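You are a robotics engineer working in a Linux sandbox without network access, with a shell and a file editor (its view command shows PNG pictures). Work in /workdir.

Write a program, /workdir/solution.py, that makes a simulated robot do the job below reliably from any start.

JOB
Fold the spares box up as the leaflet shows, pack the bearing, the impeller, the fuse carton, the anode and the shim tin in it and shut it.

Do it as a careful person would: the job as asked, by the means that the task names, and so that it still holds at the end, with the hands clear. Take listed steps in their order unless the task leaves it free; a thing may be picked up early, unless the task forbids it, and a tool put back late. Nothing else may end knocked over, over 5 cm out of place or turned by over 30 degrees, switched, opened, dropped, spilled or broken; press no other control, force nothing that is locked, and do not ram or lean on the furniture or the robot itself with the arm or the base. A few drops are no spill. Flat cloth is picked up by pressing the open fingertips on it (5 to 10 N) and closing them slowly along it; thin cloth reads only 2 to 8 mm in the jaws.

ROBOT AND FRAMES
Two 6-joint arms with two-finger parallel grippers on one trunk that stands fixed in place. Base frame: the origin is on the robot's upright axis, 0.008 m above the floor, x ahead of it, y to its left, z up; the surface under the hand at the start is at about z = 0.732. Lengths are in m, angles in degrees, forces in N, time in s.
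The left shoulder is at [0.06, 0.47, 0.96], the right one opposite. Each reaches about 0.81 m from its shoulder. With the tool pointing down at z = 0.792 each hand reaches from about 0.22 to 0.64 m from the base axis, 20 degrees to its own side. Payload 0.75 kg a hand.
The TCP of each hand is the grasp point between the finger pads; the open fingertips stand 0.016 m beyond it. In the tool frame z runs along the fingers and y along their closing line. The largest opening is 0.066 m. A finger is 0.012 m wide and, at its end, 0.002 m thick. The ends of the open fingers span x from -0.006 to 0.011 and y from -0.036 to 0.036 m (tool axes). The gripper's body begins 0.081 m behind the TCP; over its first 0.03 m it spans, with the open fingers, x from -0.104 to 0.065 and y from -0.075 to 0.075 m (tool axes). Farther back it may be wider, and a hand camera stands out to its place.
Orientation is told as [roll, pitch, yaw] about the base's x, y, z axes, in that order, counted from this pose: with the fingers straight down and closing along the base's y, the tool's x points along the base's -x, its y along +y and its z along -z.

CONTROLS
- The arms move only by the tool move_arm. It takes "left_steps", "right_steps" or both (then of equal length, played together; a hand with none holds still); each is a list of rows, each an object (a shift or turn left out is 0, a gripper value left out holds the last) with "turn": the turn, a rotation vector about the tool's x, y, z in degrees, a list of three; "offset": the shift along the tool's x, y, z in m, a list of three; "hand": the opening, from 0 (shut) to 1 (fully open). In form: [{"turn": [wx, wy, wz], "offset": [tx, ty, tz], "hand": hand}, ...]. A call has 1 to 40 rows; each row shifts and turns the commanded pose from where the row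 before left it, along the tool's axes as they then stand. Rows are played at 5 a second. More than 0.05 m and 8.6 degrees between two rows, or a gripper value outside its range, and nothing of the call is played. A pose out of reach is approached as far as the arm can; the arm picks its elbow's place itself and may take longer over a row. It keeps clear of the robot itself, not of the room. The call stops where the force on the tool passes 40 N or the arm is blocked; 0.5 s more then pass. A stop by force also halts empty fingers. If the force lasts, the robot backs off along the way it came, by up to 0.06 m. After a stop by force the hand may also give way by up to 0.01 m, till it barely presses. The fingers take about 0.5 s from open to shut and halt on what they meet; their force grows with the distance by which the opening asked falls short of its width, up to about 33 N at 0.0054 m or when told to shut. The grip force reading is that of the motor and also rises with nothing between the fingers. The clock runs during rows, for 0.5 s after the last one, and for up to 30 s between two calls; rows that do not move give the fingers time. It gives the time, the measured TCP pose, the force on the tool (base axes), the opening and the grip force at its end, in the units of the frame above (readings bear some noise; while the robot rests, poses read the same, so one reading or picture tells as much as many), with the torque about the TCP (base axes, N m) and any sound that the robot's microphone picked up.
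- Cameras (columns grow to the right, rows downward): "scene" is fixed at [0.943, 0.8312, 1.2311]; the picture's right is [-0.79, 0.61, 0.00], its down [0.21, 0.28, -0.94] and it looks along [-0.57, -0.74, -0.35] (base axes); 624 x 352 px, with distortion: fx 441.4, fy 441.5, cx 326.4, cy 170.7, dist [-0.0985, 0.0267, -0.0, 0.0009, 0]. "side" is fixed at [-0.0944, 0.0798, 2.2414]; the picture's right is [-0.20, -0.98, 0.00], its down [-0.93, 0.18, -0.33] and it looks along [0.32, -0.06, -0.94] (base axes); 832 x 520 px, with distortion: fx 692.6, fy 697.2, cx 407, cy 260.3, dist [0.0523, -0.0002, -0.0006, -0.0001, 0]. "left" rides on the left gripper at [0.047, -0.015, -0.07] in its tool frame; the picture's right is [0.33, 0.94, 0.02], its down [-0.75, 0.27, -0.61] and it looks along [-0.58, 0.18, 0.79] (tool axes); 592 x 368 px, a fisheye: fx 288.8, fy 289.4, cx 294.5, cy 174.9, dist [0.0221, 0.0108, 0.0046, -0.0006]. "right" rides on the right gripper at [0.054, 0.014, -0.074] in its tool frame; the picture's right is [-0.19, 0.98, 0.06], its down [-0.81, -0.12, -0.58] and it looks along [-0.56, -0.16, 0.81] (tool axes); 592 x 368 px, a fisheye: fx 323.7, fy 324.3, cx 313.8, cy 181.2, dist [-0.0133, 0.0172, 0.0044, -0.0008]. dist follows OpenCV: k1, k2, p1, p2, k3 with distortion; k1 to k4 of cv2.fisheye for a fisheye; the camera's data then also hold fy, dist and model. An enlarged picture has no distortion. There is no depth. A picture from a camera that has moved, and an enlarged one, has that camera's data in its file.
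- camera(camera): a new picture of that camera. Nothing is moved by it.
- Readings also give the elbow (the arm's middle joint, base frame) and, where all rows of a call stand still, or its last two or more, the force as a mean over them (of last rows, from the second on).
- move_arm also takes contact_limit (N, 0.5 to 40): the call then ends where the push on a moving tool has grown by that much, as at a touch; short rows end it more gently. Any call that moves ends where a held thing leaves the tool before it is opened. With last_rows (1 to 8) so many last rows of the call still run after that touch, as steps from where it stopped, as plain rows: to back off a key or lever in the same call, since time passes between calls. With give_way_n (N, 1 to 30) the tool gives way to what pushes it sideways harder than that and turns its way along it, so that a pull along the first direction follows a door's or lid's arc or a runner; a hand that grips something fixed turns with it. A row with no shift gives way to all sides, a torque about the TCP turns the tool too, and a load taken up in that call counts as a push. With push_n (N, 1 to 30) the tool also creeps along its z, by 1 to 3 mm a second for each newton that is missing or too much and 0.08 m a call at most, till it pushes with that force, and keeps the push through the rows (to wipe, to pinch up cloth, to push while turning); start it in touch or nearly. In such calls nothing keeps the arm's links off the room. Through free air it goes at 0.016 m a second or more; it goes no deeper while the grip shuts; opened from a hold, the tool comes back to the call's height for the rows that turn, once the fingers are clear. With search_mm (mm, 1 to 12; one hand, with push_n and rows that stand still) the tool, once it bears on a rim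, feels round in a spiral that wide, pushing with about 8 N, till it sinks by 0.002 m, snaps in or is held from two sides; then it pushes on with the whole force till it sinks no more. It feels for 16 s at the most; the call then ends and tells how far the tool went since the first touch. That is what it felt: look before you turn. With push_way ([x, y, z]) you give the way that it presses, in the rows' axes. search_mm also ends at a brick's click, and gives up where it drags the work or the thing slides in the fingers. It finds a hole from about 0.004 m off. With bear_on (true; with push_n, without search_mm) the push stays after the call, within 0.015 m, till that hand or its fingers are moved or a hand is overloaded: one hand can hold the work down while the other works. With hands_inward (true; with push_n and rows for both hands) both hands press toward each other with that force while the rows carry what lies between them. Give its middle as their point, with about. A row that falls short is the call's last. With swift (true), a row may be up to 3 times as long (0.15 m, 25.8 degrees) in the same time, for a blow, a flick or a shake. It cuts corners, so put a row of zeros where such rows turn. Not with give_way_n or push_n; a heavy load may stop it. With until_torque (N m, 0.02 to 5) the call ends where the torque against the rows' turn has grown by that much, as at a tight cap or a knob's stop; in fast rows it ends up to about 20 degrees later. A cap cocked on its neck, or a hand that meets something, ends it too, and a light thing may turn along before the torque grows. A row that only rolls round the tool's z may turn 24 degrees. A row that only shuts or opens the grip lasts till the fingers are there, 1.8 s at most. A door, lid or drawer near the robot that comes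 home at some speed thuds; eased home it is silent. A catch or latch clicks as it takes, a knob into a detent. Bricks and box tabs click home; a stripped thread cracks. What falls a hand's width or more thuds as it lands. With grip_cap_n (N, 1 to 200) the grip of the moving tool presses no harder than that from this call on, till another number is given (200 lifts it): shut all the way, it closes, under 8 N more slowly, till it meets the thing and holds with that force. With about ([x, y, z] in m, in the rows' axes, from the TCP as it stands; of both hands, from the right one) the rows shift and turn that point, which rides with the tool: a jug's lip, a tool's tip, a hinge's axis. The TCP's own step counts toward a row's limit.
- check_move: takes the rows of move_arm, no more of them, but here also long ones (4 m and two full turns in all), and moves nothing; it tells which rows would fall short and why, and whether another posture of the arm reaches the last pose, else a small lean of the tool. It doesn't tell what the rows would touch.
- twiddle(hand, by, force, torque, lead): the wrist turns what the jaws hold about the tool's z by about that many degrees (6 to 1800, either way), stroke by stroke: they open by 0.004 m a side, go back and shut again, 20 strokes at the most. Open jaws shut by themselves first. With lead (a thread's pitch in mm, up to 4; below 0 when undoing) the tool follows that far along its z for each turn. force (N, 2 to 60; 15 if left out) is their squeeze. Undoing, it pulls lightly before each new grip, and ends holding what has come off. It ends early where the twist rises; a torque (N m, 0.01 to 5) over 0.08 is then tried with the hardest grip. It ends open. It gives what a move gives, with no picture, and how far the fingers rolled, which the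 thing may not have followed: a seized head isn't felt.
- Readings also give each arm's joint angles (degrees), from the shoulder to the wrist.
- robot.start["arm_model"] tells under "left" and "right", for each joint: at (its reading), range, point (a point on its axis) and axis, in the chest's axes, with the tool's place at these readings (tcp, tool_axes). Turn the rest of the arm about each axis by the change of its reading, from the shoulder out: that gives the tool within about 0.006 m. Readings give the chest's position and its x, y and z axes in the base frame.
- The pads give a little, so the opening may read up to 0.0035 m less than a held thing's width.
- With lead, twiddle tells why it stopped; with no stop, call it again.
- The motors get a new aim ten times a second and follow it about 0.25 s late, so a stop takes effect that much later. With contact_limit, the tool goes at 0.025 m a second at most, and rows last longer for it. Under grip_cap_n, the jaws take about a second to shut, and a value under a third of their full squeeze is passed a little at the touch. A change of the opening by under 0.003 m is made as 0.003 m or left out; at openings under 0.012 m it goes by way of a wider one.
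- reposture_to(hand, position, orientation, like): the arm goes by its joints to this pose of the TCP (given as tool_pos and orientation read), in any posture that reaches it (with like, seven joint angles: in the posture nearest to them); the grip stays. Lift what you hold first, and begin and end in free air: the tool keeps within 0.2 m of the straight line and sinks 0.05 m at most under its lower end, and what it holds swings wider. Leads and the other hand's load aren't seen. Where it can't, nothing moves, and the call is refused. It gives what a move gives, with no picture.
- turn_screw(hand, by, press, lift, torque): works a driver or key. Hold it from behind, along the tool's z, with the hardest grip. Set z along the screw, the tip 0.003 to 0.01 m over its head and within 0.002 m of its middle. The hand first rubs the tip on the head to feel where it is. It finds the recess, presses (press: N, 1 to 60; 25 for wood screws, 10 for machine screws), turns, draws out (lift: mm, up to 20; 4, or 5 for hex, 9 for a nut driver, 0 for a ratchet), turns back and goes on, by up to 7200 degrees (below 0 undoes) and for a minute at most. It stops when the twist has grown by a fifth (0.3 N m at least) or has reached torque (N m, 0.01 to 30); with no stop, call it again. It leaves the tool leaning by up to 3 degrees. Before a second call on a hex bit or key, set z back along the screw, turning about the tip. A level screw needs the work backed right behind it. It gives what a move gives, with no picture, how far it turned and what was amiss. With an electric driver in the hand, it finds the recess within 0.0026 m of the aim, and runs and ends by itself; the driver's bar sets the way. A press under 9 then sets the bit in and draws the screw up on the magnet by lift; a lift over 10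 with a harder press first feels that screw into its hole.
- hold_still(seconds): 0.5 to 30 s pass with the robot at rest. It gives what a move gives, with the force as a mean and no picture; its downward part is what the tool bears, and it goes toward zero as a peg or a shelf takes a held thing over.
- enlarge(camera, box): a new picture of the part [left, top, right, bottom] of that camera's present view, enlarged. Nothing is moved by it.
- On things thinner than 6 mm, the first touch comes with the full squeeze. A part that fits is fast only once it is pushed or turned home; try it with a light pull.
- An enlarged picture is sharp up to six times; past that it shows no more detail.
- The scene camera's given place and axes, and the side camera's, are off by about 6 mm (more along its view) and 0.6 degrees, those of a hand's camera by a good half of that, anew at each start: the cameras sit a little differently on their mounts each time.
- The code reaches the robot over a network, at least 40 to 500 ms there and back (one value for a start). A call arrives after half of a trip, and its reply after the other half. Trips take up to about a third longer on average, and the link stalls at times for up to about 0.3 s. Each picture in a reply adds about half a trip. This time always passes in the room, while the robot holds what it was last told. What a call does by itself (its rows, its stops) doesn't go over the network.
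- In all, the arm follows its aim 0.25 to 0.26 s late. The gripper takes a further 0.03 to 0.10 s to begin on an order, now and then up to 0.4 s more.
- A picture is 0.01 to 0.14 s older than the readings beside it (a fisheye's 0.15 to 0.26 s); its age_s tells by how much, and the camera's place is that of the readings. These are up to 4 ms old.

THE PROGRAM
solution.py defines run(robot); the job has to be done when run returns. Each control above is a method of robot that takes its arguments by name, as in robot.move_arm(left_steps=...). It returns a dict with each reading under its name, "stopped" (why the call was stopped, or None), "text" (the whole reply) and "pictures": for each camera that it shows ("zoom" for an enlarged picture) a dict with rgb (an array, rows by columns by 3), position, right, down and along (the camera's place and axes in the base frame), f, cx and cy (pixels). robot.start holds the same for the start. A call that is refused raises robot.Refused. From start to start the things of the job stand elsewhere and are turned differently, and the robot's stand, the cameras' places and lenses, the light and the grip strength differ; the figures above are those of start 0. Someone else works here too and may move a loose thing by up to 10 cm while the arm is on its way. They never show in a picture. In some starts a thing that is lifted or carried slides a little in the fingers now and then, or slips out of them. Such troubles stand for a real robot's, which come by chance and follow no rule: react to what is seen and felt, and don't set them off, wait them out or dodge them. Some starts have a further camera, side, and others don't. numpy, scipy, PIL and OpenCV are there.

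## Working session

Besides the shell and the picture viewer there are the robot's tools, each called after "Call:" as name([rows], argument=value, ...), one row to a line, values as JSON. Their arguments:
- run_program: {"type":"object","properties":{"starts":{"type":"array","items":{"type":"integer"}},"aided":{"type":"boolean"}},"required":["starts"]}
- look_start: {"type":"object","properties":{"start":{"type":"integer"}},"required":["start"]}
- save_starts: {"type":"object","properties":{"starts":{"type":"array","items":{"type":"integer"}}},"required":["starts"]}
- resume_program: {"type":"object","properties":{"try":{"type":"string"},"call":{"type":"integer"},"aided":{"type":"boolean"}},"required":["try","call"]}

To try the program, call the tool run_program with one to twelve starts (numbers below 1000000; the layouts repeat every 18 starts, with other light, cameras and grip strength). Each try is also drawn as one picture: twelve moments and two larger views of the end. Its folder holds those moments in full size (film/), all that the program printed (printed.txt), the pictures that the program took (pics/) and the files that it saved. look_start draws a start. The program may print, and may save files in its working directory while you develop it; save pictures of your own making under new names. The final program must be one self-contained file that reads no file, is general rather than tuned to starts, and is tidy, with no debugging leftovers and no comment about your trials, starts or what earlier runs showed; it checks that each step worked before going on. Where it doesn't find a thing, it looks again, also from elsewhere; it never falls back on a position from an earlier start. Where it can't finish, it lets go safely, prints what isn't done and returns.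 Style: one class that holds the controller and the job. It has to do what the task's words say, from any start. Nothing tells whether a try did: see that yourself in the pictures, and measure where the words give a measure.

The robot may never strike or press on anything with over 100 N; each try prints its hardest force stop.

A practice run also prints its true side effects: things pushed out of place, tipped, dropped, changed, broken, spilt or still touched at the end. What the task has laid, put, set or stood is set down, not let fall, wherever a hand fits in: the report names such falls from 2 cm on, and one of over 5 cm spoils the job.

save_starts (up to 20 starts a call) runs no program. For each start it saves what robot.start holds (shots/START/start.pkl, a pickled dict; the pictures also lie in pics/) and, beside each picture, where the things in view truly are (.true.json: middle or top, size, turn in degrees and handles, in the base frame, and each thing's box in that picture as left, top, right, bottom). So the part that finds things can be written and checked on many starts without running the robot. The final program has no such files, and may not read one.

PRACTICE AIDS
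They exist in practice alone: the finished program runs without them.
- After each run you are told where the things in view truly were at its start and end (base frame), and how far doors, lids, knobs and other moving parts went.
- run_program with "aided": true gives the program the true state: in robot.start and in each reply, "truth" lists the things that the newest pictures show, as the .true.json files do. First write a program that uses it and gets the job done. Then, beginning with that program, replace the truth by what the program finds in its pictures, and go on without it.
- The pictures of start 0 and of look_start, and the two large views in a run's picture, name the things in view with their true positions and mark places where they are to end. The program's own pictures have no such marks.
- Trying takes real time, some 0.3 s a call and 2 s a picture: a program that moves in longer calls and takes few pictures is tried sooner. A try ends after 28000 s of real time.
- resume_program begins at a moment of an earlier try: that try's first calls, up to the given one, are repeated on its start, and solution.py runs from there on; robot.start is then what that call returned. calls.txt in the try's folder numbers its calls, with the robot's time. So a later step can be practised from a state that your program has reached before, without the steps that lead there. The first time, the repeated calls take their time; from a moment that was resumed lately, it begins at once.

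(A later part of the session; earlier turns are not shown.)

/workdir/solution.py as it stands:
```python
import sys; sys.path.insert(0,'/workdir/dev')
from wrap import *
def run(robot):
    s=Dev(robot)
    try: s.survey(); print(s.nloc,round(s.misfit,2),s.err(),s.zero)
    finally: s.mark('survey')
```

View /workdir/dev/top.png

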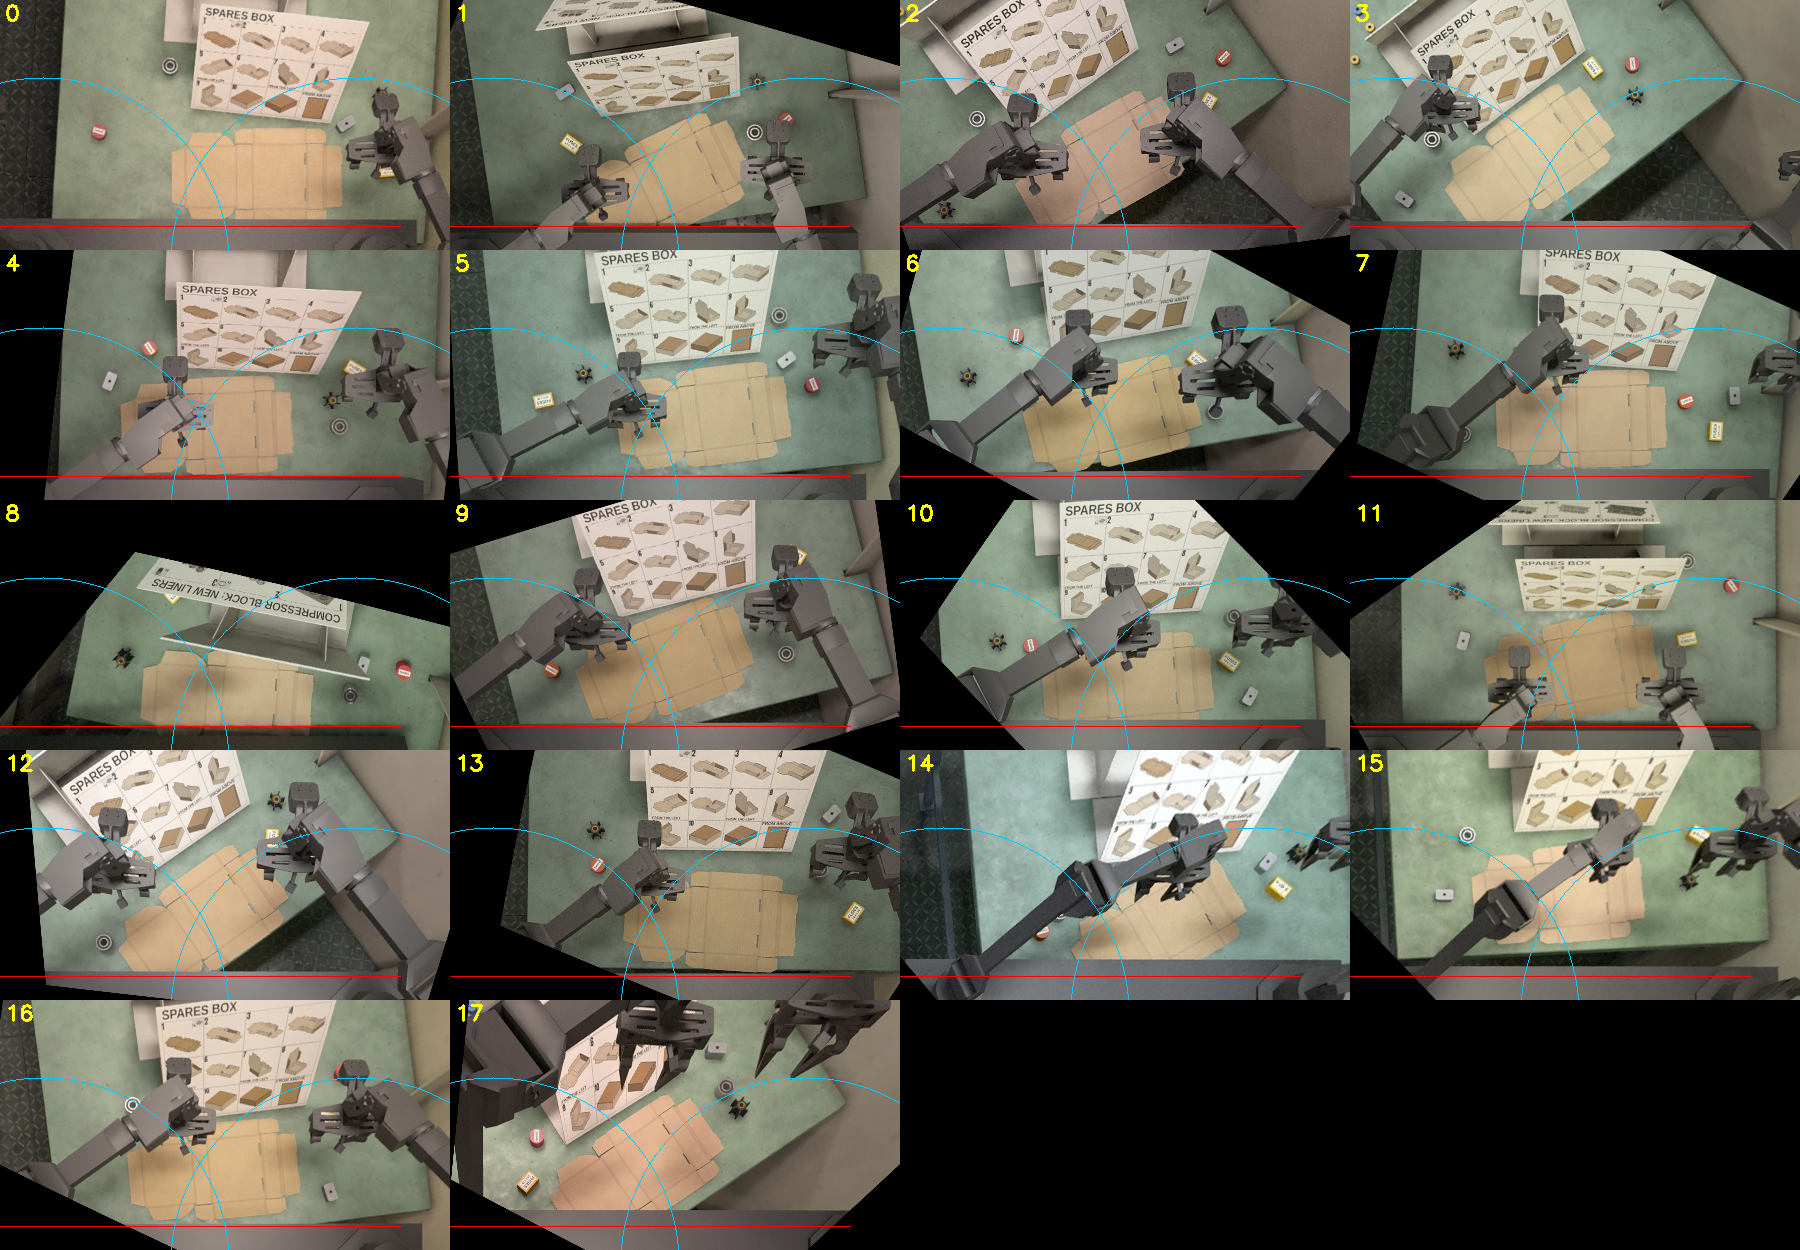

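```bash
cd /workdir && for r in 024 028 029 039 040; do echo "#### $r"; cat runs/${r}_start9/solution.py; echo "-- printed"; cat runs/${r}_start9/printed.txt | cut -c1-420; done
```

```text
#### 024
import sys; sys.path.insert(0,'/workdir/dev')
from core import *
sin=lambda a:np.sin(rad(a)); cos=lambda a:np.cos(rad(a))
def run(robot):
    s=Core(robot,'/workdir/runs/021_start9/rs0.pkl'); h='right'
    s.swing(h,tool([100,-50,80],[0,-10],-90),hand=1)
    for g,n,th in((1,'rs',29),(-1,'ls',7)):
        H=lambda z:tool([-g*15,55,z],[0,30],-90)
        s.swing('left',H(70),hand=1); s.line('left',[H(18),H(6)]); s.press('left',2.5); s.show('left',33); s.show('left',-33)
        P=lambda u,z,l=0:finger(tool([g*(96.6+u),-35,z],[-g*l,-12],-90),33*g)
        s0=49*sin(th)-1; u0=49*cos(th)
        s.line(h,[P(u0+5,70),P(u0+5,14),P(u0+5,3)],step=15); s.rec('d',h,n)
        s0=min(s0,12)
        for a in (th,th+12,45,60,75,90): s.line(h,P(49*cos(a)-9*cos(a)-3,max(3,49*sin(a)-s0-3))); s.rec(a,h,n)
        for a in (110,130,150,165,178): s.line(h,P(36*cos(a)-3*sin(a),36*sin(a)+4,-2)); s.rec(a,h,n)
        s.cam(h)
        s.line(h,[P(36*cos(a),36*sin(a)+4,-2) for a in(160,140,120,100,80)]+[P(10,70)]); s.rec('off',h,n); print()
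        s.unpress('left'); s.line('left',H(70)); s.sync(); s.mark(n)
    s.zoom('scene')
-- printed
 l aim [18. 55.  6.] is [16.8 53.   2.6] F [-4. 17. 20.] {'rs': 29, 'ls': 7} [-0. -1.  0.] 19.0 0
 l aim [-48.  55.   6.] is [-49.2  53.2   2.6] F [-4. 17. 20.] {'rs': 29, 'ls': 7} [-0. -1.  0.] 19.0 0
d:29 w66 N0 P7 @-0,-2,19 | 29:41 w66 N0 P-6 @-0,-2,19 | 41:52 w66 N0 P-7 @-1,-3,19 | 45:54 w66 N0 P-7 @-1,-3,19 | 60:67 w66 N0 P-8 @-1,-3,19 | 75:78 w66 N0 P-8 @-1,-4,19 | 90:89 w66 N0 P-8 @-3,-5,18 | 110:102 w66 N0 P-9 @-5,-6,17 | 130:113 w66 N1 P-4 @-5,-6,17 | 150:129 w66 N0 P8 @-5,-6,17 | 165:136 w66 N0 P11 @-5,-6,17 | 178:137 w66 N0 P15 @-5,-6,17 | off:74 w66 N0 P-6 @-5,-6,17 | 
MARK rs 59
 l aim [48. 55.  6.] is [49.9 52.9  2.6] F [-3. 16. 20.] {'rs': 74, 'rbe': -1, 'rfe': -1, 'ls': 7} [ 1. -3.  0.] 17.0 0
 l aim [-18.  55.   6.] is [-16.1  52.7   2.6] F [-3. 16. 20.] {'rs': 74, 'rbe': -1, 'rfe': -1, 'ls': 7} [ 1. -3.  0.] 17.0 0
d:7 w66 N0 P5 @1,-3,17 | 7:7 w66 N0 P13 @3,-3,17 | 19:9 w66 N0 P-8 @4,-3,18 | 45:27 w66 N0 P-11 @7,-3,18 | 60:40 w66 N0 P-7 @9,-3,18 | 75:59 w66 N1 P6 @10,-2,18 | 90:75 w66 N0 P4 @10,-2,18 | 110:91 w66 N0 P7 @10,-2,18 | 130:112 w66 N0 P6 @10,-2,18 | 150:134 w66 N0 P10 @10,-2,18 | 165:140 w66 N0 P22 @10,-2,18 | 178:147 w66 N0 P29 @10,-2,18 | off:78 w66 N0 P-8 @10,-2,18 | 
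MARK ls 78
#### 028
import sys; sys.path.insert(0,'/workdir/dev')
from core import *
sin=lambda a:np.sin(rad(a)); cos=lambda a:np.cos(rad(a))
def run(robot):
    s=Core(robot,'/workdir/runs/026_start9/a.pkl'); h='right'
    for g,n in((1,'rfe'),):
        P=lambda a,z=12,r=46:finger(tool([g*(100-r*sin(a)),-78-r*cos(a),z],[0,-12],-90),33*g)
        s.line(h,[P(-25,80),P(-25)],step=20,hand=1)
        last=-25
        for a in (30,70,100,120,135):
            s.line(h,[P(b) for b in np.linspace(last,a,1+(a-last)//12)[1:]]); last=a; s.rec(a,h,n); print(s.ang.get(n[0]+'s'),end=' ')
        s.line(h,[P(b) for b in(120,100,80,60)]+[P(60,80)],step=20); s.rec('off')
    H=lambda z:tool([0,55,z],[0,30],-90)
    s.unpress('left'); s.line('left',[H(70),tool([0,130,70],[0,30],-90)],step=20); s.swing(h,tool([0,-160,90],[0,0],0)); s.sync(); s.mark('a')
    th=0
    for k in range(2):
        s.stroke(h,crease(0,-130.6,-90),54.6,th,'wt',2.5,0,1); s.rec('E'); th=s.ang.get('wt',0)+s.ang.get('iw',0)
        if th>8: break
    s.mark('b'); s.zoom('scene')
-- printed
30:30 w66 N0 P-6 @0,0,16 | 83 70:76 w66 N0 P-5 @0,0,16 | 83 100:109 w66 N0 P3 @0,0,16 | 74 120:131 w66 N0 P4 @0,0,16 | 72 135:144 w66 N0 P3 @0,0,16 | 68 off:rfe73 iw1 rbe-1 lbe-18 ls78 rs67 w66 N0 P-8 @0,0,16
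MARK a 109
c:0 w60 N10 P25 @1,-1,16 | 21:16 w59 N10 P24 @1,-1,16 | 38:33 w53 N6 P23 @1,-1,16 | off:11 w65 N0 P-9 @-0,-0,16 | 
E:iw-1 wt11 rfe73 lfe87 rbe-1 lbe-18 w65 N0 P-8 @-0,-0,16
MARK b 118
#### 029
import sys; sys.path.insert(0,'/workdir/dev')
from core import *
sin=lambda a:np.sin(rad(a)); cos=lambda a:np.cos(rad(a))
def run(robot):
    s=Core(robot,'/workdir/runs/028_start9/b.pkl'); h='right'
    def rec(a): print(a,*[f"{k}{s.ang.get(k,'?')}" for k in('fw','wt','iw','lfe','rfe','ls','rs')],end=' '); s.rec('',h,'x'); print()
    P=lambda y,z:tool([0,y-5,z],[0,-20],-90)
    s.swing(h,P(-196,50),hand=.6); s.line(h,[P(-196,12),P(-196,3)])
    H=lambda z:tool([0,40,z],[0,25],90)
    s.swing('left',H(80)); s.line('left',[H(14),H(5)],step=20); s.press('left',2.5)
    def A(a): r=np.interp(a,[0,15,45],[104,95,85]); return P(-82-r*cos(a),max(3,r*sin(a)))
    last=-5
    for a in (10,30,60,90,108):
        s.line(h,[A(b) for b in np.linspace(last,a,1+(a-last)//5)[1:]]); last=a; rec(a)
    s.zoom('scene'); s.line(h,[A(b) for b in range(100,25,-10)]+[P(-170,130)],step=20); rec('off')
    Q=lambda y,z,w=66,l=0:finger(tool([0,y,z],[0,l],0),w/2)
    s.swing(h,Q(-170,130),hand=1); s.mark('a')
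    s.line(h,[Q(-170,60)]+[Q(-82-88*cos(a),88*sin(a)) for a in range(35,101,13)],step=15); rec('B100')
    for As in((115,130,145),(160,170,180)):
        s.line(h,[Q(-82-42*cos(a),50+42*sin(a)) for a in As]); rec(As[-1])
    s.zoom('scene'); s.mark('b')
    for As in((0,10,20),(30,40,50),(60,70),(80,90)):
        ws=[12+35*cos(a)+max(0,20-a)*.5 for a in As]
        s.poses(h,[Q(-73+35*cos(a),50-35*sin(a),w) for a,w in zip(As,ws)],[w/66 for w in ws],grip_cap_n=200); rec(180+As[-1])
    s.grip(h,0); rec('shut'); s.cam(h); s.grip(h,.5); rec('open'); s.line(h,Q(-62,100,33),step=20); rec('off'); s.cam(h); s.zoom('scene'); s.mark('c')
-- printed
10 fw3 wt16 iw3 lfe? rfe73 ls78 rs67 :None w38 N0 P-8 @1,-3,16 | 
30 fw12 wt30 iw10 lfe? rfe73 ls78 rs67 :None w38 N0 P-8 @1,-3,16 | 
60 fw43 wt32 iw9 lfe87 rfe73 ls78 rs67 :None w38 N0 P-9 @1,-3,16 | 
90 fw74 wt29 iw7 lfe87 rfe83 ls78 rs67 :None w38 N0 P3 @1,-3,16 | 
108 fw92 wt27 iw7 lfe102 rfe102 ls78 rs68 :None w38 N0 P3 @1,-3,16 | 
off fw45 wt16 iw1 lfe88 rfe? ls78 rs68 :None w38 N0 P-9 @1,-3,16 | 
MARK a 131
B100 fw91 wt21 iw3 lfe94 rfe97 ls78 rs68 :None w66 N0 P-0 @1,-4,16 | 
145 fw96 wt36 iw10 lfe123 rfe111 ls76 rs69 :None w66 N0 P6 @1,-4,16 | 
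180 fw98 wt54 iw14 lfe129 rfe128 ls75 rs75 :None w66 N0 P20 @1,-4,16 | 
MARK b 135
200 fw96 wt60 iw16 lfe132 rfe131 ls79 rs79 :None w44 N0 P30 @2,-3,17 | 
230 fw95 wt64 iw16 lfe132 rfe131 ls80 rs80 :None w35 N2 P18 @2,-3,17 | 
250 fw93 wt71 iw13 lfe133 rfe131 ls84 rs84 :None w25 N3 P24 @2,-8,17 | 
270 fw86 wt80 iw11 lfe123 rfe121 ls85 rs? :None w12 N0 P10 @5,-11,17 | 
shut fw80 wt85 iw12 lfe117 rfe114 ls85 rs? :None w0 N26 P9 @5,-14,17 | 
open fw89 wt80 iw10 lfe120 rfe117 ls86 rs? :None w33 N0 P6 @5,-12,17 | 
off fw54 wt43 iw4 lfe? rfe76 ls79 rs74 :None w33 N0 P-8 @2,-2,16 | 
MARK c 145
#### 039
import sys; sys.path.insert(0,'/workdir/dev')
from core import *
sin=lambda a:np.sin(rad(a)); cos=lambda a:np.cos(rad(a))
def run(robot):
    s=Core(robot,'/workdir/runs/029_start9/a.pkl'); h='right'
    def rec(a): print(a,(ap(s.tip(h),[0,s.r[h+'_opening']/2,0])*1000).round(),*[f"{k}{s.ang[k]}" for k in('fw','wt','iw','lfe','rfe','ls','rs') if k in s.ang],end=' '); s.rec('',h,'x'); print()
    H=lambda z,x=97:tool([x,25,z],[0,38],-90)
    s.unpress('left'); s.line('left',tool([0,90,90],[0,32],90),step=20); s.swing('left',H(90,104)); s.sync(); s.line('left',[H(50,104),H(28)])
    s.grip('left',0,grip_cap_n=200); s.press('left',1.2)
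    P=lambda y,z,w,lx,ly,f,sq:finger(tool([-55,y,z],[lx,ly],f),w/2)
    K=np.array([(-158,70,66,0,-16,-78,0),(-125,86,66,-5,-10,-78,0),(-75,90,66,-15,0,-78,0),(-48,74,66,-24,8,-78,0),(-40,56,66,-24,8,-78,0),(-40,56,44,-24,8,-78,5),(-39,56,44,-24,8,-78,5),(-38,38,44,-20,8,-78,3),(-45,26,46,-20,8,-78,0),(-45,26,66,-6,0,-78,0),(-48,26,66,0,-6,0,0),(-51,24,35,0,-6,0,0),(-59,18,26,0,-5,0,0),(-68,14,17,0,-2,0,0),(-73,12,10,0,0,0,0)])
    s.swing(h,P(-170,115,*K[0,2:]),hand=1); s.line(h,P(*K[0]),step=20); s.mark('a')
    for a,b in zip(K,K[1:]):
        L=np.linspace(a,b,2+int(np.abs(a-b).max()/6))[1:]; s.poses(h,[P(*k) for k in L],list((L[:,2]-L[:,6])/66),grip_cap_n=12 if b[6] else 200)
        if b[0]>-70: rec(b[:3])
        if s.r['stopped']: s.cam(h); return
    s.grip(h,0); rec('shut'); s.cam(h); s.mark('b'); s.grip(h,.5); rec('open'); s.line(h,tool([-57,-78,100],[0,0],0),step=20); rec('off'); s.cam(h); s.mark('c')
-- printed
MARK a 140
[-48  74  66] [-51. -52.  77.] fw91 wt41 iw14 lfe97 rfe90 ls79 rs89 :None w66 N0 P7 @-0,-3,16 | 
[-40  56  66] [-51. -44.  59.] fw91 wt67 iw15 lfe104 rfe90 ls84 rs89 :None w66 N0 P8 @-0,-3,16 | 
[-40  56  44] [-54. -43.  57.] fw90 wt73 iw13 lfe90 rfe90 ls92 rs89 :None w46 N4 P5 @-0,-3,17 | 
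[-39  56  44] [-57. -43.  55.] fw90 wt77 iw12 lfe90 rfe90 ls92 rs89 :None w40 N4 P7 @2,-2,17 | 
[-38  38  44] [-57. -38.  40.] fw90 wt95 iw13 lfe90 rfe90 ls92 rs90 :None w40 N2 P12 @2,-2,17 | 
[-45  26  46] [-54. -39.  32.] fw90 wt98 iw24 lfe90 rfe90 ls90 rs90 :None w45 N1 P10 @3,-3,17 | 
[-45  26  66] [-50. -40.  35.] fw90 wt97 iw21 lfe90 rfe90 ls90 rs90 :None w66 N1 P-4 @3,-4,17 | 
[-48  26  66] [-54. -46.  29.] fw90 wt98 iw26 lfe90 rfe90 ls90 rs90 :None w66 N1 P6 @3,-4,17 | 
[-51  24  35] [-53. -54.  27.] fw90 wt98 iw33 lfe90 rfe90 ls90 rs90 :None w34 N6 P10 @4,-6,19 | 
(lost)[-59  18  26] [-53. -60.  21.] fw90 wt98 iw52 lfe90 rfe90 ls90 rs90 :None w25 N4 P3 @4,-4,18 | 
[-68  14  17] [-51. -65.  21.] fw90 wt97 iw60 lfe90 rfe90 ls90 rs90 :None w20 N20 P2 @7,-4,18 | 
shut [-51. -67.  20.] fw89 wt97 iw62 lfe90 rfe90 ls90 rs90 :None w20 N31 P5 @6,-5,18 | 
MARK b 157
open [-50. -60.  21.] fw88 wt96 iw52 lfe90 rfe90 ls90 rs90 :None w33 N1 P5 @7,-5,18 | 
off [-54. -63. 107.] fw51 wt57 iw32 lfe88 rfe87 ls79 rs89 :None w32 N0 P-8 @4,-4,18 | 
MARK c 160
#### 040
import sys; sys.path.insert(0,'/workdir/dev')
from core import *
def run(robot):
    s=Core(robot,'/workdir/runs/039_start9/b.pkl'); h='right'
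    def rec(a): print(a,(ap(s.tip(h),[0,s.r[h+'_opening']/2,0])*1000).round(),*[f"{k}{s.ang[k]}" for k in('fw','wt','iw','ls','rs') if k in s.ang],end=' '); s.rec('',h,'x'); print()
    W=lambda:s.r[h+'_opening']*1000
    P=lambda y,z,w,l:finger(tool([-52,y,z],[0,l],0),w/2)
    s.poses(h,[P(-60,19,28,0)],28/66); rec('open')
    s.poses(h,[P(-58,14,30,4),P(-58,10,30,8),P(-58,10,30,12)],30/66); rec('low')
    s.poses(h,[P(-63,10,24,12)],0); rec('shut')
    for k in range(3):
        w=W(); s.poses(h,[P(-88+w*.8,10,w*.8,12-6*k)],0); rec('follow')
    s.cam(h); s.poses(h,[P(-78,10,10,0)],0); s.press(h,1.5); rec('press'); s.unpress(h); s.grip(h,.5); rec('open'); s.line(h,tool([-57,-78,100],[0,0],0),step=20); rec('off'); s.cam(h); s.mark('c')
-- printed
open [-48. -61.  26.] fw88 wt96 iw51 ls90 rs91 :None w28 N2 P-9 @7,-5,19 tilt1 | 
low [-46. -60.  19.] fw90 wt96 iw55 ls90 rs90 :None w29 N3 P5 @9,-4,19 | 
shut [-46. -66.  21.] fw91 wt81 iw82 ls90 rs90 :None w20 N30 P-3 @9,-2,18 | 
follow [-46. -74.  22.] fw90 wt70 iw110 ls90 rs90 :None w11 N29 P-2 @9,-1,18 | 
follow [-45. -75.  22.] fw90 wt70 iw110 ls90 rs90 :None w9 N24 P-1 @10,-3,18 | 
follow [-46. -76.  22.] fw90 wt70 iw111 ls90 rs90 :None w9 N23 P-2 @9,-3,18 | 
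press [-46. -76.  22.] fw90 wt70 iw110 ls90 rs90 :None w9 N22 P22 @9,-3,18 | 
open [-49. -66.  13.] fw90 wt70 iw108 ls90 rs90 :None w34 N0 P-0 @8,-4,18 | 
off [-54. -61. 110.] fw90 wt70 iw108 ls90 rs90 :None w34 N0 P-7 @8,-4,18 | 
MARK c 169
```

```bash
cd /workdir && for r in 042 043 048 049 050 051; do echo "#### $r"; tail -n +3 runs/${r}_start9/solution.py; echo "-- printed"; cat runs/${r}_start9/printed.txt | cut -c1-200 | head -24; done
```

```text
#### 042
sin=lambda a:np.sin(rad(a)); cos=lambda a:np.cos(rad(a))
def run(robot):
    s=Core(robot,'/workdir/runs/040_start9/c.pkl'); h='right'; L='left'
    def rec(a,ks='fw wt iw',h=h): print(a,*[f"{k}{s.ang[k]}" for k in ks.split() if k in s.ang],end=' '); s.rec('',h,'x'); print()
    s.unpress(L); s.grip(L,1); s.line(L,tool([104,70,100],[0,38],-90),step=20); s.sync()
    print(s.call('check_move',left_steps=[{'offset':[0,0,.001]}])['text']);print(s.call('check_move',left_steps=[{'offset':[0,0,1.5]}])['text'])
    for o in HANDS:
        T=meas(s.r,o); s.call('reposture_to',hand=o,position=T[:3,3].tolist(),orientation=rpy(T[:3,:3]).tolist(),like=s.r[o+'_joint angles']); s.sent[o]=ik(o,T,s.aim[o])
    T=lambda x,z:tool([x,-74,z],[0,0],-80)
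    s.swing(h,T(-20,80),hand=.6); s.cam(h); s.line(h,[T(-20,62),T(-20,52)]); s.press(h,2); rec('p'); s.show(h); s.press(h,2.8); rec('p'); s.unpress(h); s.line(h,T(-20,80)); rec('off')
    G=lambda z:tool([0,-78.4,z],[0,0],0)
    s.swing(h,G(80)); s.zoom('scene',(0,-75,10),.1); s.line(h,G(22),step=15); s.grip(h,0,grip_cap_n=200)
    s.B=T_(Rz(rad(5)),[.39,-.10,s.B[2,3]]); s.line(h,G(23),step=5); s.press(h,1.5); s.sync(); rec('moved')
    for g,n in((1,'rbe'),(-1,'lbe')):
        P=lambda a,z=20,r=42:finger(tool([g*(99-r*sin(a)),78+r*cos(a),z],[0,20],90),-33*g)
        s.swing(L,P(-20,90),hand=1); s.line(L,P(-20),step=20)
        s.line(L,[P(b) for b in range(-10,131,14)]); rec(g,n,L)
        s.line(L,[P(b) for b in(110,90,70,50)]+[P(50,90)],step=20); rec('off',n,L)
    s.sync(); s.mark('a')
    s.swing(L,tool([0,300,90],[0,0],0)); s.stroke(L,crease(0,283.8,90),41.5,0,'lf',2.2,0,-1); s.mark('b'); s.zoom('scene',(0,100,0),.3)
-- printed
every row is in reach
left hand would fall short: row 1 (row 1: joint 2 at its end (1 is at the shoulder); short by 1.35 m and 0.0 degrees; no clear posture reaches the last pose from here)
p fw90 wt70 iw108 :None w39 N0 P25 @0,-0,18 | 
 r aim [-20. -74.  52.] is [-20.  -74.8  52.8] F [-7. -3. 25.] {'wt': 70, 'iw': 108, 'fw': 90, 'rbe': -1, 'ls': 90, 'rs': 90} [ 0. -0.  0.] 18.0 0
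p fw90 wt70 iw108 :None w39 N0 P31 @0,-0,18 | 
off fw90 wt70 iw108 :None w39 N0 P-8 @0,-0,18 | 
moved fw90 wt74 iw107 :None w8 N33 P14 @-0,-0,6 | 
1 rbe142 :None w66 N0 P3 @-0,1,6 | 
off rbe72 :None w66 N0 P-8 @-0,1,6 | 
-1 lbe134 :None w66 N0 P3 @3,-3,6 | 
off lbe67 :None w66 N0 P-7 @3,-3,6 | 
MARK a 199
c:0 w55 N3 P16 @-1,1,6 | 21:0 w52 N0 P15 @-1,1,6 | 38:0 w48 N0 P14 @-1,1,6 | off:0 w66 N0 P-5 @-1,1,6 | 
MARK b 209
#### 043
sin=lambda a:np.sin(rad(a)); cos=lambda a:np.cos(rad(a))
def run(robot):
    s=Core(robot,'/workdir/runs/042_start9/a.pkl'); h='right'; L='left'
    def rec(a,ks='fw wt iw',h=h): print(a,*[f"{k}{s.ang[k]}" for k in ks.split() if k in s.ang],end=' '); s.rec('',h,'x'); print()
    G=lambda z,l=0:tool([0,-78.4,z],[0,l],0)
    s.unpress(h); s.grip(h,.3); s.line(h,[G(30),G(15)]); rec('open')
    for cap in (200,12,12):
        s.grip(h,0,grip_cap_n=cap); s.grip(h,0); rec(cap); s.grip(h,.25)
    rec('open'); s.grip(h,0); s.line(h,[G(15,3),G(15,6),G(15,9)]); rec('roll'); s.grip(h,.25); rec('open'); s.line(h,G(15)); s.grip(h,0,grip_cap_n=200); s.line(h,[G(15,3),G(15,6)]); rec('roll'); s.grip(h,.3); rec('open')
    s.line(h,G(22)); s.grip(h,0); s.press(h,1.5); s.sync()
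    s.swing(L,tool([0,300,90],[0,0],0)); prise(s,L,crease(0,283.8,90),41.5,'lf',2.7,-1); s.mark('b')
    P=lambda y,z,l:tool([0,y+5,z],[0,l],90)
    s.swing(L,P(334,60,20),hand=.6); s.line(L,[P(334,14,20),P(334,4,20)],step=15)
    def A(a): r=np.interp(a,[0,4,12,40],[246,236,226,215]); return P(82+r*cos(a),max(4,r*sin(a)),np.interp(a,[20,60],[20,45]))
    last=-2
    for a in (10,30,60,90,100):
        s.line(L,[A(b) for b in np.linspace(last,a,1+(a-last)//3)[1:]],step=15); last=a; rec(a,'bw l lf rbe lbe',L)
    s.zoom('scene',(0,100,50),.3); s.line(L,[A(b) for b in range(95,35,-5)]+[P(330,160,30)],step=20); rec('off','bw l lf rbe lbe',L); s.mark('c')
-- printed
open fw90 wt75 iw104 :None w20 N0 P4 @-0,-0,6 | 
200 fw90 wt77 iw104 :None w8 N34 P6 @-0,-1,6 | 
12 fw90 wt78 iw103 :None w9 N10 P3 @-0,-1,7 | 
12 fw90 wt78 iw102 :None w9 N22 P2 @-0,-1,6 | 
open fw90 wt78 iw101 :None w16 N0 P4 @-0,-2,6 | 
heard: click, click
roll fw90 wt80 iw100 :None w10 N15 P4 @1,-1,7 tilt1 | 
open fw90 wt80 iw99 :None w17 N0 P2 @1,-1,7 | 
roll fw90 wt81 iw100 :None w9 N33 P6 @2,-1,7 tilt1 | 
open fw90 wt80 iw98 :None w20 N0 P3 @2,-1,7 | 
roll -2.5 is -2.2 0.1 du -1.0 c:0 w63 N9 P26 @-0,0,7 | 21:0 w49 N0 P21 @-0,0,7 | 38:0 w44 N0 P19 @-0,0,7 | off:0 w66 N0 P-5 @1,-0,7 | 
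MARK b 232
10 l0 lf0 :None w39 N0 P-8 @0,-0,7 | 
30 l0 lf0 rbe71 :None w39 N0 P-9 @0,-0,7 | 
60 bw0 rbe71 lbe67 :None w39 N0 P1 @0,-0,7 | 
90 bw0 rbe71 lbe67 :None w39 N0 P-2 @0,-0,7 | 
100 bw0 rbe71 lbe67 :None w39 N0 P-3 @0,-0,7 | 
off lf0 rbe71 lbe67 :None w39 N0 P-3 @0,-0,7 | 
MARK c 241
#### 048
sin=lambda a:np.sin(rad(a)); cos=lambda a:np.cos(rad(a))
def RX(a): return se3([0,0,0,rad(a),0,0])
def RY(a): return se3([0,0,0,0,rad(a),0])
def at(*p): return T_(np.eye(3),np.array(p)/1000)
def run(robot):
    s=Core(robot,'/workdir/runs/044_start9/b.pkl'); h='right'; L='left'
    def rec(a,ks='bw l lf rlw llw',h=L): print(a,*[f"{k}{s.ang[k]}" for k in ks.split() if k in s.ang],end=' '); s.rec('',h,'x'); print()
    Tilt=lambda a:at(0,-83,2)@RX(a)@at(0,83,0); Lid=lambda a:at(0,81.7,0)@RX(a)@at(0,-81.7,0); T=lambda x,y,z:tool([x,y,z],[0,90],0)
    s.grip(h,0,grip_cap_n=200); G=s.at(h); s.unpress(h); s.line(h,at(0,0,8)@G); s.B=T_(Rz(rad(5)),[.36,-.09,s.B[2,3]]); s.line(h,[at(0,0,8)@G,G]); s.press(h,1.5); s.sync()
    for g in(1,-1):
        P=lambda d,y,w,z=22:tool([g*(96.6-d+w/2),y,z],[0,20],90)
        s.swing(L,P(36,115,50,75),hand=50/66); s.line(L,P(36,115,50),step=20)
        K=[(36,100,50),(36,85,50),(36,70,50),(33,58,44),(28,48,36),(21,42,27),(14,39,19),(8,38,13)]
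        s.poses(L,[P(*k) for k in K],[k[2]/66 for k in K],grip_cap_n=200); rec('in','rbe lbe ls rs'); s.poses(L,[P(1.5,38,3)]*3,0); rec('pinch','rbe lbe ls rs')
        s.poses(L,[P(*k) for k in K[:1:-1]],[k[2]/66 for k in K[:1:-1]]); s.line(L,P(36,95,50,75),step=20); rec('off','rbe lbe ls rs')
    s.mark('a')
    G=s.at(h); B0=s.B; B1=T_(Rz(rad(4)),[.33,.02,B0[2,3]]); s.B=B1; Up=at(0,0,12)@Tilt(20)
    Fl=lambda b,l:Lid(b)@at(0,130.9,0)@RX(l)@at(0,-130.9,0); F=at(0,0,10)@Tilt(19)@Fl(-3,-4)
    s.swing(L,F@T(0,370,60)@RX(6),hand=1); s.B=B0
    s.unpress(h); s.line(h,Up@G); s.B=B1; s.line(h,Up@G); rec('tilt','bw l ls rs')
    s.line(L,[F@T(0,350,0)@RX(6),F@T(0,290,0)@RX(6)],step=20); s.grip(L,0,grip_cap_n=200); rec('grip')
    if s.r['left_opening']<.001: return
    s.line(h,Tilt(8)@G); s.line(L,Fl(10,26)@T(0,294,0)); s.line(h,G); rec('set')
    s.grip(h,.5); s.line(h,at(0,0,60)@G,step=20); s.swing(h,tool([0,30,85],[0,-25],-70)); s.line(h,tool([0,40,4],[0,-25],-70),step=15); s.press(h,2.5); rec('down')
    for b in(20,40,60,75,90):
        s.line(L,Fl(b,18)@T(0,294+10,0)@RX(-b/4.5),step=20); rec(b,'bw l lf rbe lbe')
    s.zoom('scene',(0,100,100),.25)
    s.line(L,[Lid(a)@T(0,294,0) for a in(85,75,65,55,48)],step=20); s.grip(L,.5); s.line(L,Lid(48)@T(0,350,0),step=20); rec('off'); s.sync(); s.mark('b')
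    if s.ang.get('bw',45)<25: return
    A=Fl(s.ang.get('bw',45),s.ang.get('l',0))
    for g in(1,-1):
        W=lambda a,y:A@at(92*g,0,0)@RY(-g*a)@T(26*g,y,0)
        s.swing(L,W(0,345),hand=.7); s.line(L,W(0,251),step=20); s.grip(L,0,grip_cap_n=200); rec('grip')
        for a0,a1 in((0,60),(60,120)): s.line(L,[W(a,251) for a in range(a0+10,a1+1,10)]); rec(a1)
        s.zoom('scene',(0,150,100),.25); s.line(L,[W(a,251) for a in range(110,59,-10)]); s.grip(L,.3); s.line(L,W(60,345),step=20); rec('off')
    s.mark('c')
-- printed
in rbe171 lbe67 ls89 rs90 :None w13 N0 P4 @0,0,4 | 
pinch rbe172 lbe67 ls89 rs89 :None w7 N33 P4 @1,0,4 | 
off rbe93 ls89 rs89 :None w50 N0 P-5 @1,0,4 | 
in rbe93 lbe170 ls90 rs89 :None w13 N0 P4 @1,0,4 | 
pinch rbe93 lbe172 ls89 rs89 :None w7 N33 P-8 @0,0,4 | 
off lbe92 ls89 rs89 :None w50 N0 P-6 @0,0,4 | 
MARK a 263
tilt bw-2 ls89 rs89 :None w66 N0 P-10 @0,-9,4 tilt19 | 
grip l-3 lf-4 rlw0 llw0 :None w2 N33 P4 @0,-8,4 tilt19 | 
set l14 lf4 rlw0 llw0 :None w2 N33 P-8 @1,-2,4 tilt1 | 
down bw21 l11 lf4 :None w2 N33 P-9 @-1,-3,4 | 
20 bw27 l9 lf6 rbe92 lbe92 :None w2 N32 P-18 @-3,6,5 | 
40 bw46 l9 lf10 rbe92 lbe92 :None w2 N33 P-13 @-3,6,5 | 
60 bw65 l9 lf15 rbe92 lbe92 :None w2 N33 P-16 @-2,6,5 | 
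75 bw81 l9 lf18 rbe92 lbe92 :None w2 N33 P-12 @-2,6,4 | 
Traceback (most recent call last):
  File "solution.py", line 28, in run
    s.line(L,Fl(b,18)@T(0,294+10,0)@RX(-b/4.5),step=20); rec(b,'bw l lf rbe lbe')
    ~~~~~~^^^^^^^^^^^^^^^^^^^^^^^^^^^^^^^^^^^^^^^^^^^^^
  File "/workdir/dev/core.py", line 82, in line
#### 049
sin=lambda a:np.sin(rad(a)); cos=lambda a:np.cos(rad(a))
def RX(a): return se3([0,0,0,rad(a),0,0])
def RY(a): return se3([0,0,0,0,rad(a),0])
def at(*p): return T_(np.eye(3),np.array(p)/1000)
def run(robot):
    s=Core(robot,'/workdir/runs/048_start9/a.pkl'); h='right'; L='left'
    def rec(a,ks='bw l lf rlw llw',h=L): print(a,*[f"{k}{s.ang[k]}" for k in ks.split() if k in s.ang],end=' '); s.rec('',h,'x'); print()
    Tilt=lambda a:at(0,-83,2)@RX(a)@at(0,83,0); Lid=lambda a:at(0,81.7,0)@RX(a)@at(0,-81.7,0); T=lambda x,y,z:tool([x,y,z],[0,90],0)
    G=s.at(h); B0=s.B; B1=T_(Rz(rad(4)),[.33,.02,B0[2,3]]); s.B=B1; Up=at(0,0,12)@Tilt(20)
    Fl=lambda b,l:Lid(b)@at(0,130.9,0)@RX(l)@at(0,-130.9,0); F=at(0,0,10)@Tilt(19)@Fl(-2,-1)
    s.swing(L,F@T(0,370,60)@RX(6),hand=1); s.B=B0
    s.unpress(h); s.line(h,Up@G); s.B=B1; s.line(h,Up@G); rec('tilt','bw l ls rs')
    s.line(L,[F@T(0,350,0)@RX(6),F@T(0,290,0)@RX(6)],step=20); s.grip(L,0,grip_cap_n=200); rec('grip')
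    if s.r['left_opening']<.001: return
    s.line(h,Tilt(8)@G); s.line(L,Fl(10,26)@T(0,294,0)); s.line(h,G); rec('set')
    s.grip(h,.5); s.line(h,at(0,0,60)@G,step=20); s.swing(h,tool([0,30,85],[0,-25],-70)); s.line(h,tool([0,40,4],[0,-25],-70),step=15); s.press(h,2.5); rec('down')
    for b in(20,50,78):
        s.line(L,Fl(b,16)@T(0,294+10,0)@RX(-b/4.5),step=20); rec(b,'bw l lf rbe lbe')
    s.zoom('scene',(0,100,100),.25)
    s.line(L,[Lid(a)@T(0,294,0) for a in(75,65,55,45)],step=20); s.grip(L,.5); s.line(L,Lid(45)@T(0,350,0),step=20); rec('off'); s.sync(); s.mark('b')
    if s.ang.get('bw',45)<25: return
    A=Fl(s.ang.get('bw',45),s.ang.get('l',0))
    for g in(1,-1):
        W=lambda a,y:A@at(92*g,0,0)@RY(-g*a)@T(26*g,y,0)
        s.swing(L,W(0,345),hand=.7); s.line(L,W(0,251),step=20); s.grip(L,0,grip_cap_n=200); rec('grip')
        for a0,a1 in((0,60),(60,120)): s.line(L,[W(a,251) for a in range(a0+10,a1+1,10)]); rec(a1)
        s.zoom('scene',(0,150,100),.25); s.line(L,[W(a,251) for a in range(110,59,-10)]); s.grip(L,.3); s.line(L,W(60,345),step=20); rec('off')
    s.mark('c')
-- printed
tilt bw-2 ls89 rs89 :None w66 N0 P-8 @-1,-8,4 tilt19 | 
grip l-2 lf-3 rlw0 llw0 :None w2 N33 P-0 @-1,-8,4 tilt19 | 
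set l14 lf4 rlw0 llw0 :None w2 N33 P-1 @2,-2,4 tilt1 | 
down bw21 l11 lf4 :None w2 N33 P-2 @-0,-4,4 | 
20 bw26 l9 lf5 rbe92 lbe92 :None w2 N33 P-17 @-2,6,4 | 
50 bw50 l15 lf11 rbe92 lbe92 :None w2 N32 P-13 @-2,6,4 | 
78 bw78 l15 lf17 rbe92 lbe92 :None w2 N33 P-16 @-2,6,4 | 
off bw28 lf0 :None w33 N0 P-10 @-2,6,4 | 
MARK b 285
grip bw23 rlw0 :None w2 N33 P5 @1,0,4 | 
60 bw27 lf0 rlw58 :None w2 N32 P-10 @1,0,4 | 
Traceback (most recent call last):
  File "solution.py", line 28, in run
    for a0,a1 in((0,60),(60,120)): s.line(L,[W(a,251) for a in range(a0+10,a1+1,10)]); rec(a1)
                                   ~~~~~~^^^^^^^^^^^^^^^^^^^^^^^^^^^^^^^^^^^^^^^^^^^^
  File "/workdir/dev/core.py", line 82, in line
    for i in range(1,n+1): q=s.solve(h,T_(A[:3,:3]@Rot.from_rotvec(w*i/n).as_matrix(),A[:3,3]+d*i/n),q); qs.append(q)
                             ~~~~~~~^^^^^^^^^^^^^^^^^^^^^^^^^^^^^^^^^^^^^^^^^^^^^^^^^^^^^^^^^^^^^^^^^^^
  File "/workdir/dev/core.py", line 42, in solve
    if q is None or (q<QLO+.03).any() or (q>QHI-.03).any(): raise Exception(f'reach {h} {T[:3,3]} {q if q is None else np.degrees(q)}')
#### 050
def run(robot):
    s=Core(robot,'/workdir/runs/049_start9/b.pkl'); h='right'; L='left'
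    def rec(a,ks='bw l lf rlw llw',h=L): print(a,*[f"{k}{s.ang[k]}" for k in ks.split() if k in s.ang],end=' '); s.rec('',h,'x'); print()
    A=Fl(28,5); G=tool([0,-78.4,22],[0,0],0); s.unpress(h); s.line(h,at(0,0,70)@s.at(h),step=20); s.swing(h,at(0,0,60)@G,hand=.6); s.line(h,G,step=20); s.grip(h,0)
    s.line(h,at(0,0,8)@G); s.B=T_(Rz(rad(-3)),[.355,.0,s.B[2,3]]); s.line(h,[at(0,0,8)@G,G]); s.press(h,1.5); s.sync()
    for g in(1,-1):
        T=lambda x,y,z:tool([x,y,z],[0,90],90+90*g)
        W=lambda a,y:A@at(92*g,0,0)@RY(-g*a)@T(26*g,y,0)
        s.swing(L,W(0,345),hand=.7); s.line(L,W(0,251),step=20); s.grip(L,0,grip_cap_n=200); rec('grip')
        s.line(L,[W(a,251) for a in range(10,121,10)]); rec(120)
        s.line(L,[W(a,251) for a in range(110,59,-10)]); s.grip(L,.3); s.line(L,W(60,345),step=20); rec('off')
        P=lambda d,x,w,y=250:A@T(g*(92+x),y,d-w/2)
        s.swing(L,P(26,45,40,345),hand=40/66); s.line(L,P(26,45,40),step=20)
        K=[(26,30,40),(26,15,40),(25,2,36),(23,-10,30),(19,-19,25),(14,-24,19),(8,-26,13)]
        s.poses(L,[P(*k) for k in K],[k[2]/66 for k in K]); rec('in'); s.poses(L,[P(1.5,-26,3)]*3,0); rec('pinch'); s.cam(L)
        s.poses(L,[P(*k) for k in K[:2:-1]],[k[2]/66 for k in K[:2:-1]]); s.line(L,P(46,5,56),hand=56/66); s.line(L,P(46,5,56,345),step=20); rec('off'); s.cam(L)
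    s.mark('a')
    g=-1; T=lambda x,y,z:tool([x,y,z],[0,90],0)
    F=lambda b,l,f,d=0:Fl(b,l)@at(0,283.8,0)@RX(f)@T(0,14+d,0)
    s.swing(L,F(28,5,0,50),hand=.7); s.line(L,F(28,5,0),step=20); s.grip(L,0); rec('flap')
    s.line(L,[F(28-f*.1,5-f*.1,f) for f in range(10,61,10)]); rec(60)
    s.line(L,[F(28-f*.1,5-f*.1,f) for f in range(70,121,10)]); rec(120); s.zoom('scene',(0,150,100),.25)
    s.line(L,[F(28-f*.1,5-f*.1,60+f/2) for f in range(100,-1,-20)]); s.grip(L,.4); s.line(L,F(28,5,60,50)); rec('off'); s.sync(); s.mark('b')
-- printed
grip l7 lf0 rlw0 :None w2 N33 P5 @-0,0,-3 | 
120 l1 lf-26 rlw115 :None w2 N33 P-9 @-1,0,-2 | 
off lf-10 rlw58 :None w20 N0 P-8 @-1,0,-2 | 
in l17 lf-10 rlw86 :None w16 N8 P7 @-8,-1,3 | 
pinch l11 lf-10 rlw87 :None w0 N25 P5 @-9,-1,3 | 
off lf-10 rlw58 :None w56 N0 P-8 @-9,-1,3 | 
grip l12 lf-108 llw0 :None w28 N33 P8 @-6,-4,3 | 
120 l-15 lf-71 llw114 :None w2 N33 P3 @3,-8,-1 | 
off lf-71 llw58 :None w20 N0 P-10 @3,-7,-1 | 
in l1 lf-71 llw35 :None w13 N1 P6 @13,-7,-8 | 
pinch l4 lf-71 llw3 :None w2 N33 P6 @13,-7,-8 | 
off lf-70 llw23 :None w56 N0 P-10 @13,-7,-8 | 
MARK a 327
flap l0 lf-70 llw23 :None w0 N26 P5 @13,-7,-7 | 
60 l0 lf-70 llw23 :None w0 N26 P0 @12,-7,-7 | 
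120 l-6 lf-70 rlw58 llw23 :None w0 N26 P4 @12,-7,-7 | 
off l-4 lf-68 :None w26 N0 P-8 @12,-7,-7 | 
MARK b 337
#### 051
def RZ(a): return se3([0,0,0,0,0,rad(a)])
def run(robot):
    s=Core(robot,'/workdir/runs/048_start9/a.pkl'); h='right'; L='left'
    def rec(a,ks='bw l lf rlw llw',h=L): print(a,*[f"{k}{s.ang[k]}" for k in ks.split() if k in s.ang],end=' '); s.rec('',h,'x'); print()
    Tilt=lambda a:at(0,-83,2)@RX(a)@at(0,83,0); T=lambda x,y,z,f=0:tool([x,y,z],[0,90],f)
    G=s.at(h); Up=at(0,0,12)@Tilt(20); F=at(0,0,10)@Tilt(19)@Fl(-2,-1); Y=RZ(30)
    s.swing(L,F@T(-50,370,60)@RX(6),hand=1)
    s.unpress(h); s.line(h,Up@G)
    K=lambda y:at(-30,y,0)@Y@T(0,0,0)
    s.line(L,[F@at(-20,0,0)@K(350),F@K(295)],step=20); s.grip(L,0,grip_cap_n=200); rec('grip')
    if s.r['left_opening']<.001 and s.ang: return
    s.line(h,Tilt(8)@G); s.line(L,Fl(20,12)@K(299)); s.line(h,G)
    H=lambda x,y,z:tool([x,y,z],[0,-28],-75)
    s.grip(h,.5); s.line(h,at(0,0,60)@G,step=20); s.swing(h,H(-20,25,85),hand=1); s.line(h,H(-20,35,4),step=15); s.press(h,2.5); rec('down')
    s.line(L,[Fl(b,12-b/15)@K(308)@RX(-b/6) for b in(30,45,60,75,92)],step=20); rec(92,'bw l lf rbe lbe')
    s.line(L,[Fl(b,3)@K(301) for b in(80,65,50,38)],step=20); s.grip(L,.5); s.line(L,Fl(38,3)@at(-30,0,0)@K(355),step=20); rec('off'); s.sync(); s.mark('a')
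    A=Fl(s.ang.get('bw',36),s.ang.get('l',2))
    for g in(-1,1):
        W=lambda a,y:A@at(92*g,0,0)@RY(-g*a)@T(26*g,y,0)
        s.line(L,W(0,350),hand=.7,step=30); s.line(L,W(0,251),step=20); s.grip(L,0); rec('grip')
        s.line(L,[W(a,251) for a in range(10,81,10)]); rec(80)
        s.line(L,[W(a,251) for a in range(70,39,-10)]); s.grip(L,.3); s.line(L,W(40,350),step=20); rec('off')
    s.mark('b')
    for g in(1,-1):
        s.unpress(h); s.line(h,at(0,0,30)@s.at(h),step=15); s.line(h,[H(-10*g,60,85),H(-10*g,105,85),H(-10*g,122,4)] if g>0 else [H(-10*g,122,34),H(-10*g,122,4)],step=15); s.press(h,2.5); rec('hold')
        P=lambda x,z:finger(tool([g*(92+x),205,z],[0,10],90),-33*g)
        s.swing(L,P(50,70),hand=1); s.line(L,P(50,8),step=20)
        s.line(L,[P(30,10),P(18,24),P(0,33),P(-16,29),P(-26,19),P(-31,9),P(-31,5)]); rec('in'); s.press(L,1.2); rec('flat'); s.cam(L); s.unpress(L); s.line(L,[P(-25,25),P(-5,70)],step=20); rec('off')
    s.unpress(h); s.line(h,[H(0,105,85),H(0,25,85),H(0,25,4)],step=20); s.press(h,2); rec('end'); s.sync(); s.mark('c')
-- printed
grip l-2 lf2 llw0 :None w2 N33 P7 @2,-6,4 tilt19 | 
Traceback (most recent call last):
  File "solution.py", line 14, in run
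    s.line(h,Tilt(8)@G); s.line(L,Fl(20,12)@K(299)); s.line(h,G)
                         ~~~~~~^^^^^^^^^^^^^^^^^^^^
  File "/workdir/dev/core.py", line 82, in line
    for i in range(1,n+1): q=s.solve(h,T_(A[:3,:3]@Rot.from_rotvec(w*i/n).as_matrix(),A[:3,3]+d*i/n),q); qs.append(q)
                             ~~~~~~~^^^^^^^^^^^^^^^^^^^^^^^^^^^^^^^^^^^^^^^^^^^^^^^^^^^^^^^^^^^^^^^^^^^
  File "/workdir/dev/core.py", line 42, in solve
    if q is None or (q<QLO+.03).any() or (q>QHI-.03).any(): raise Exception(f'reach {h} {T[:3,3]} {q if q is None else np.degrees(q)}')
                                                            ^^^^^^^^^^^^^^^^^^^^^^^^^^^^^^^^^^^^^^^^^^^^^^^^^^^^^^^^^^^^^^^^^^^^^^^^^^^
Exception: reach left [-0.03   0.27   0.106] [ -47.079   12.491  153.793 -174.917   49.012  105.996]
```

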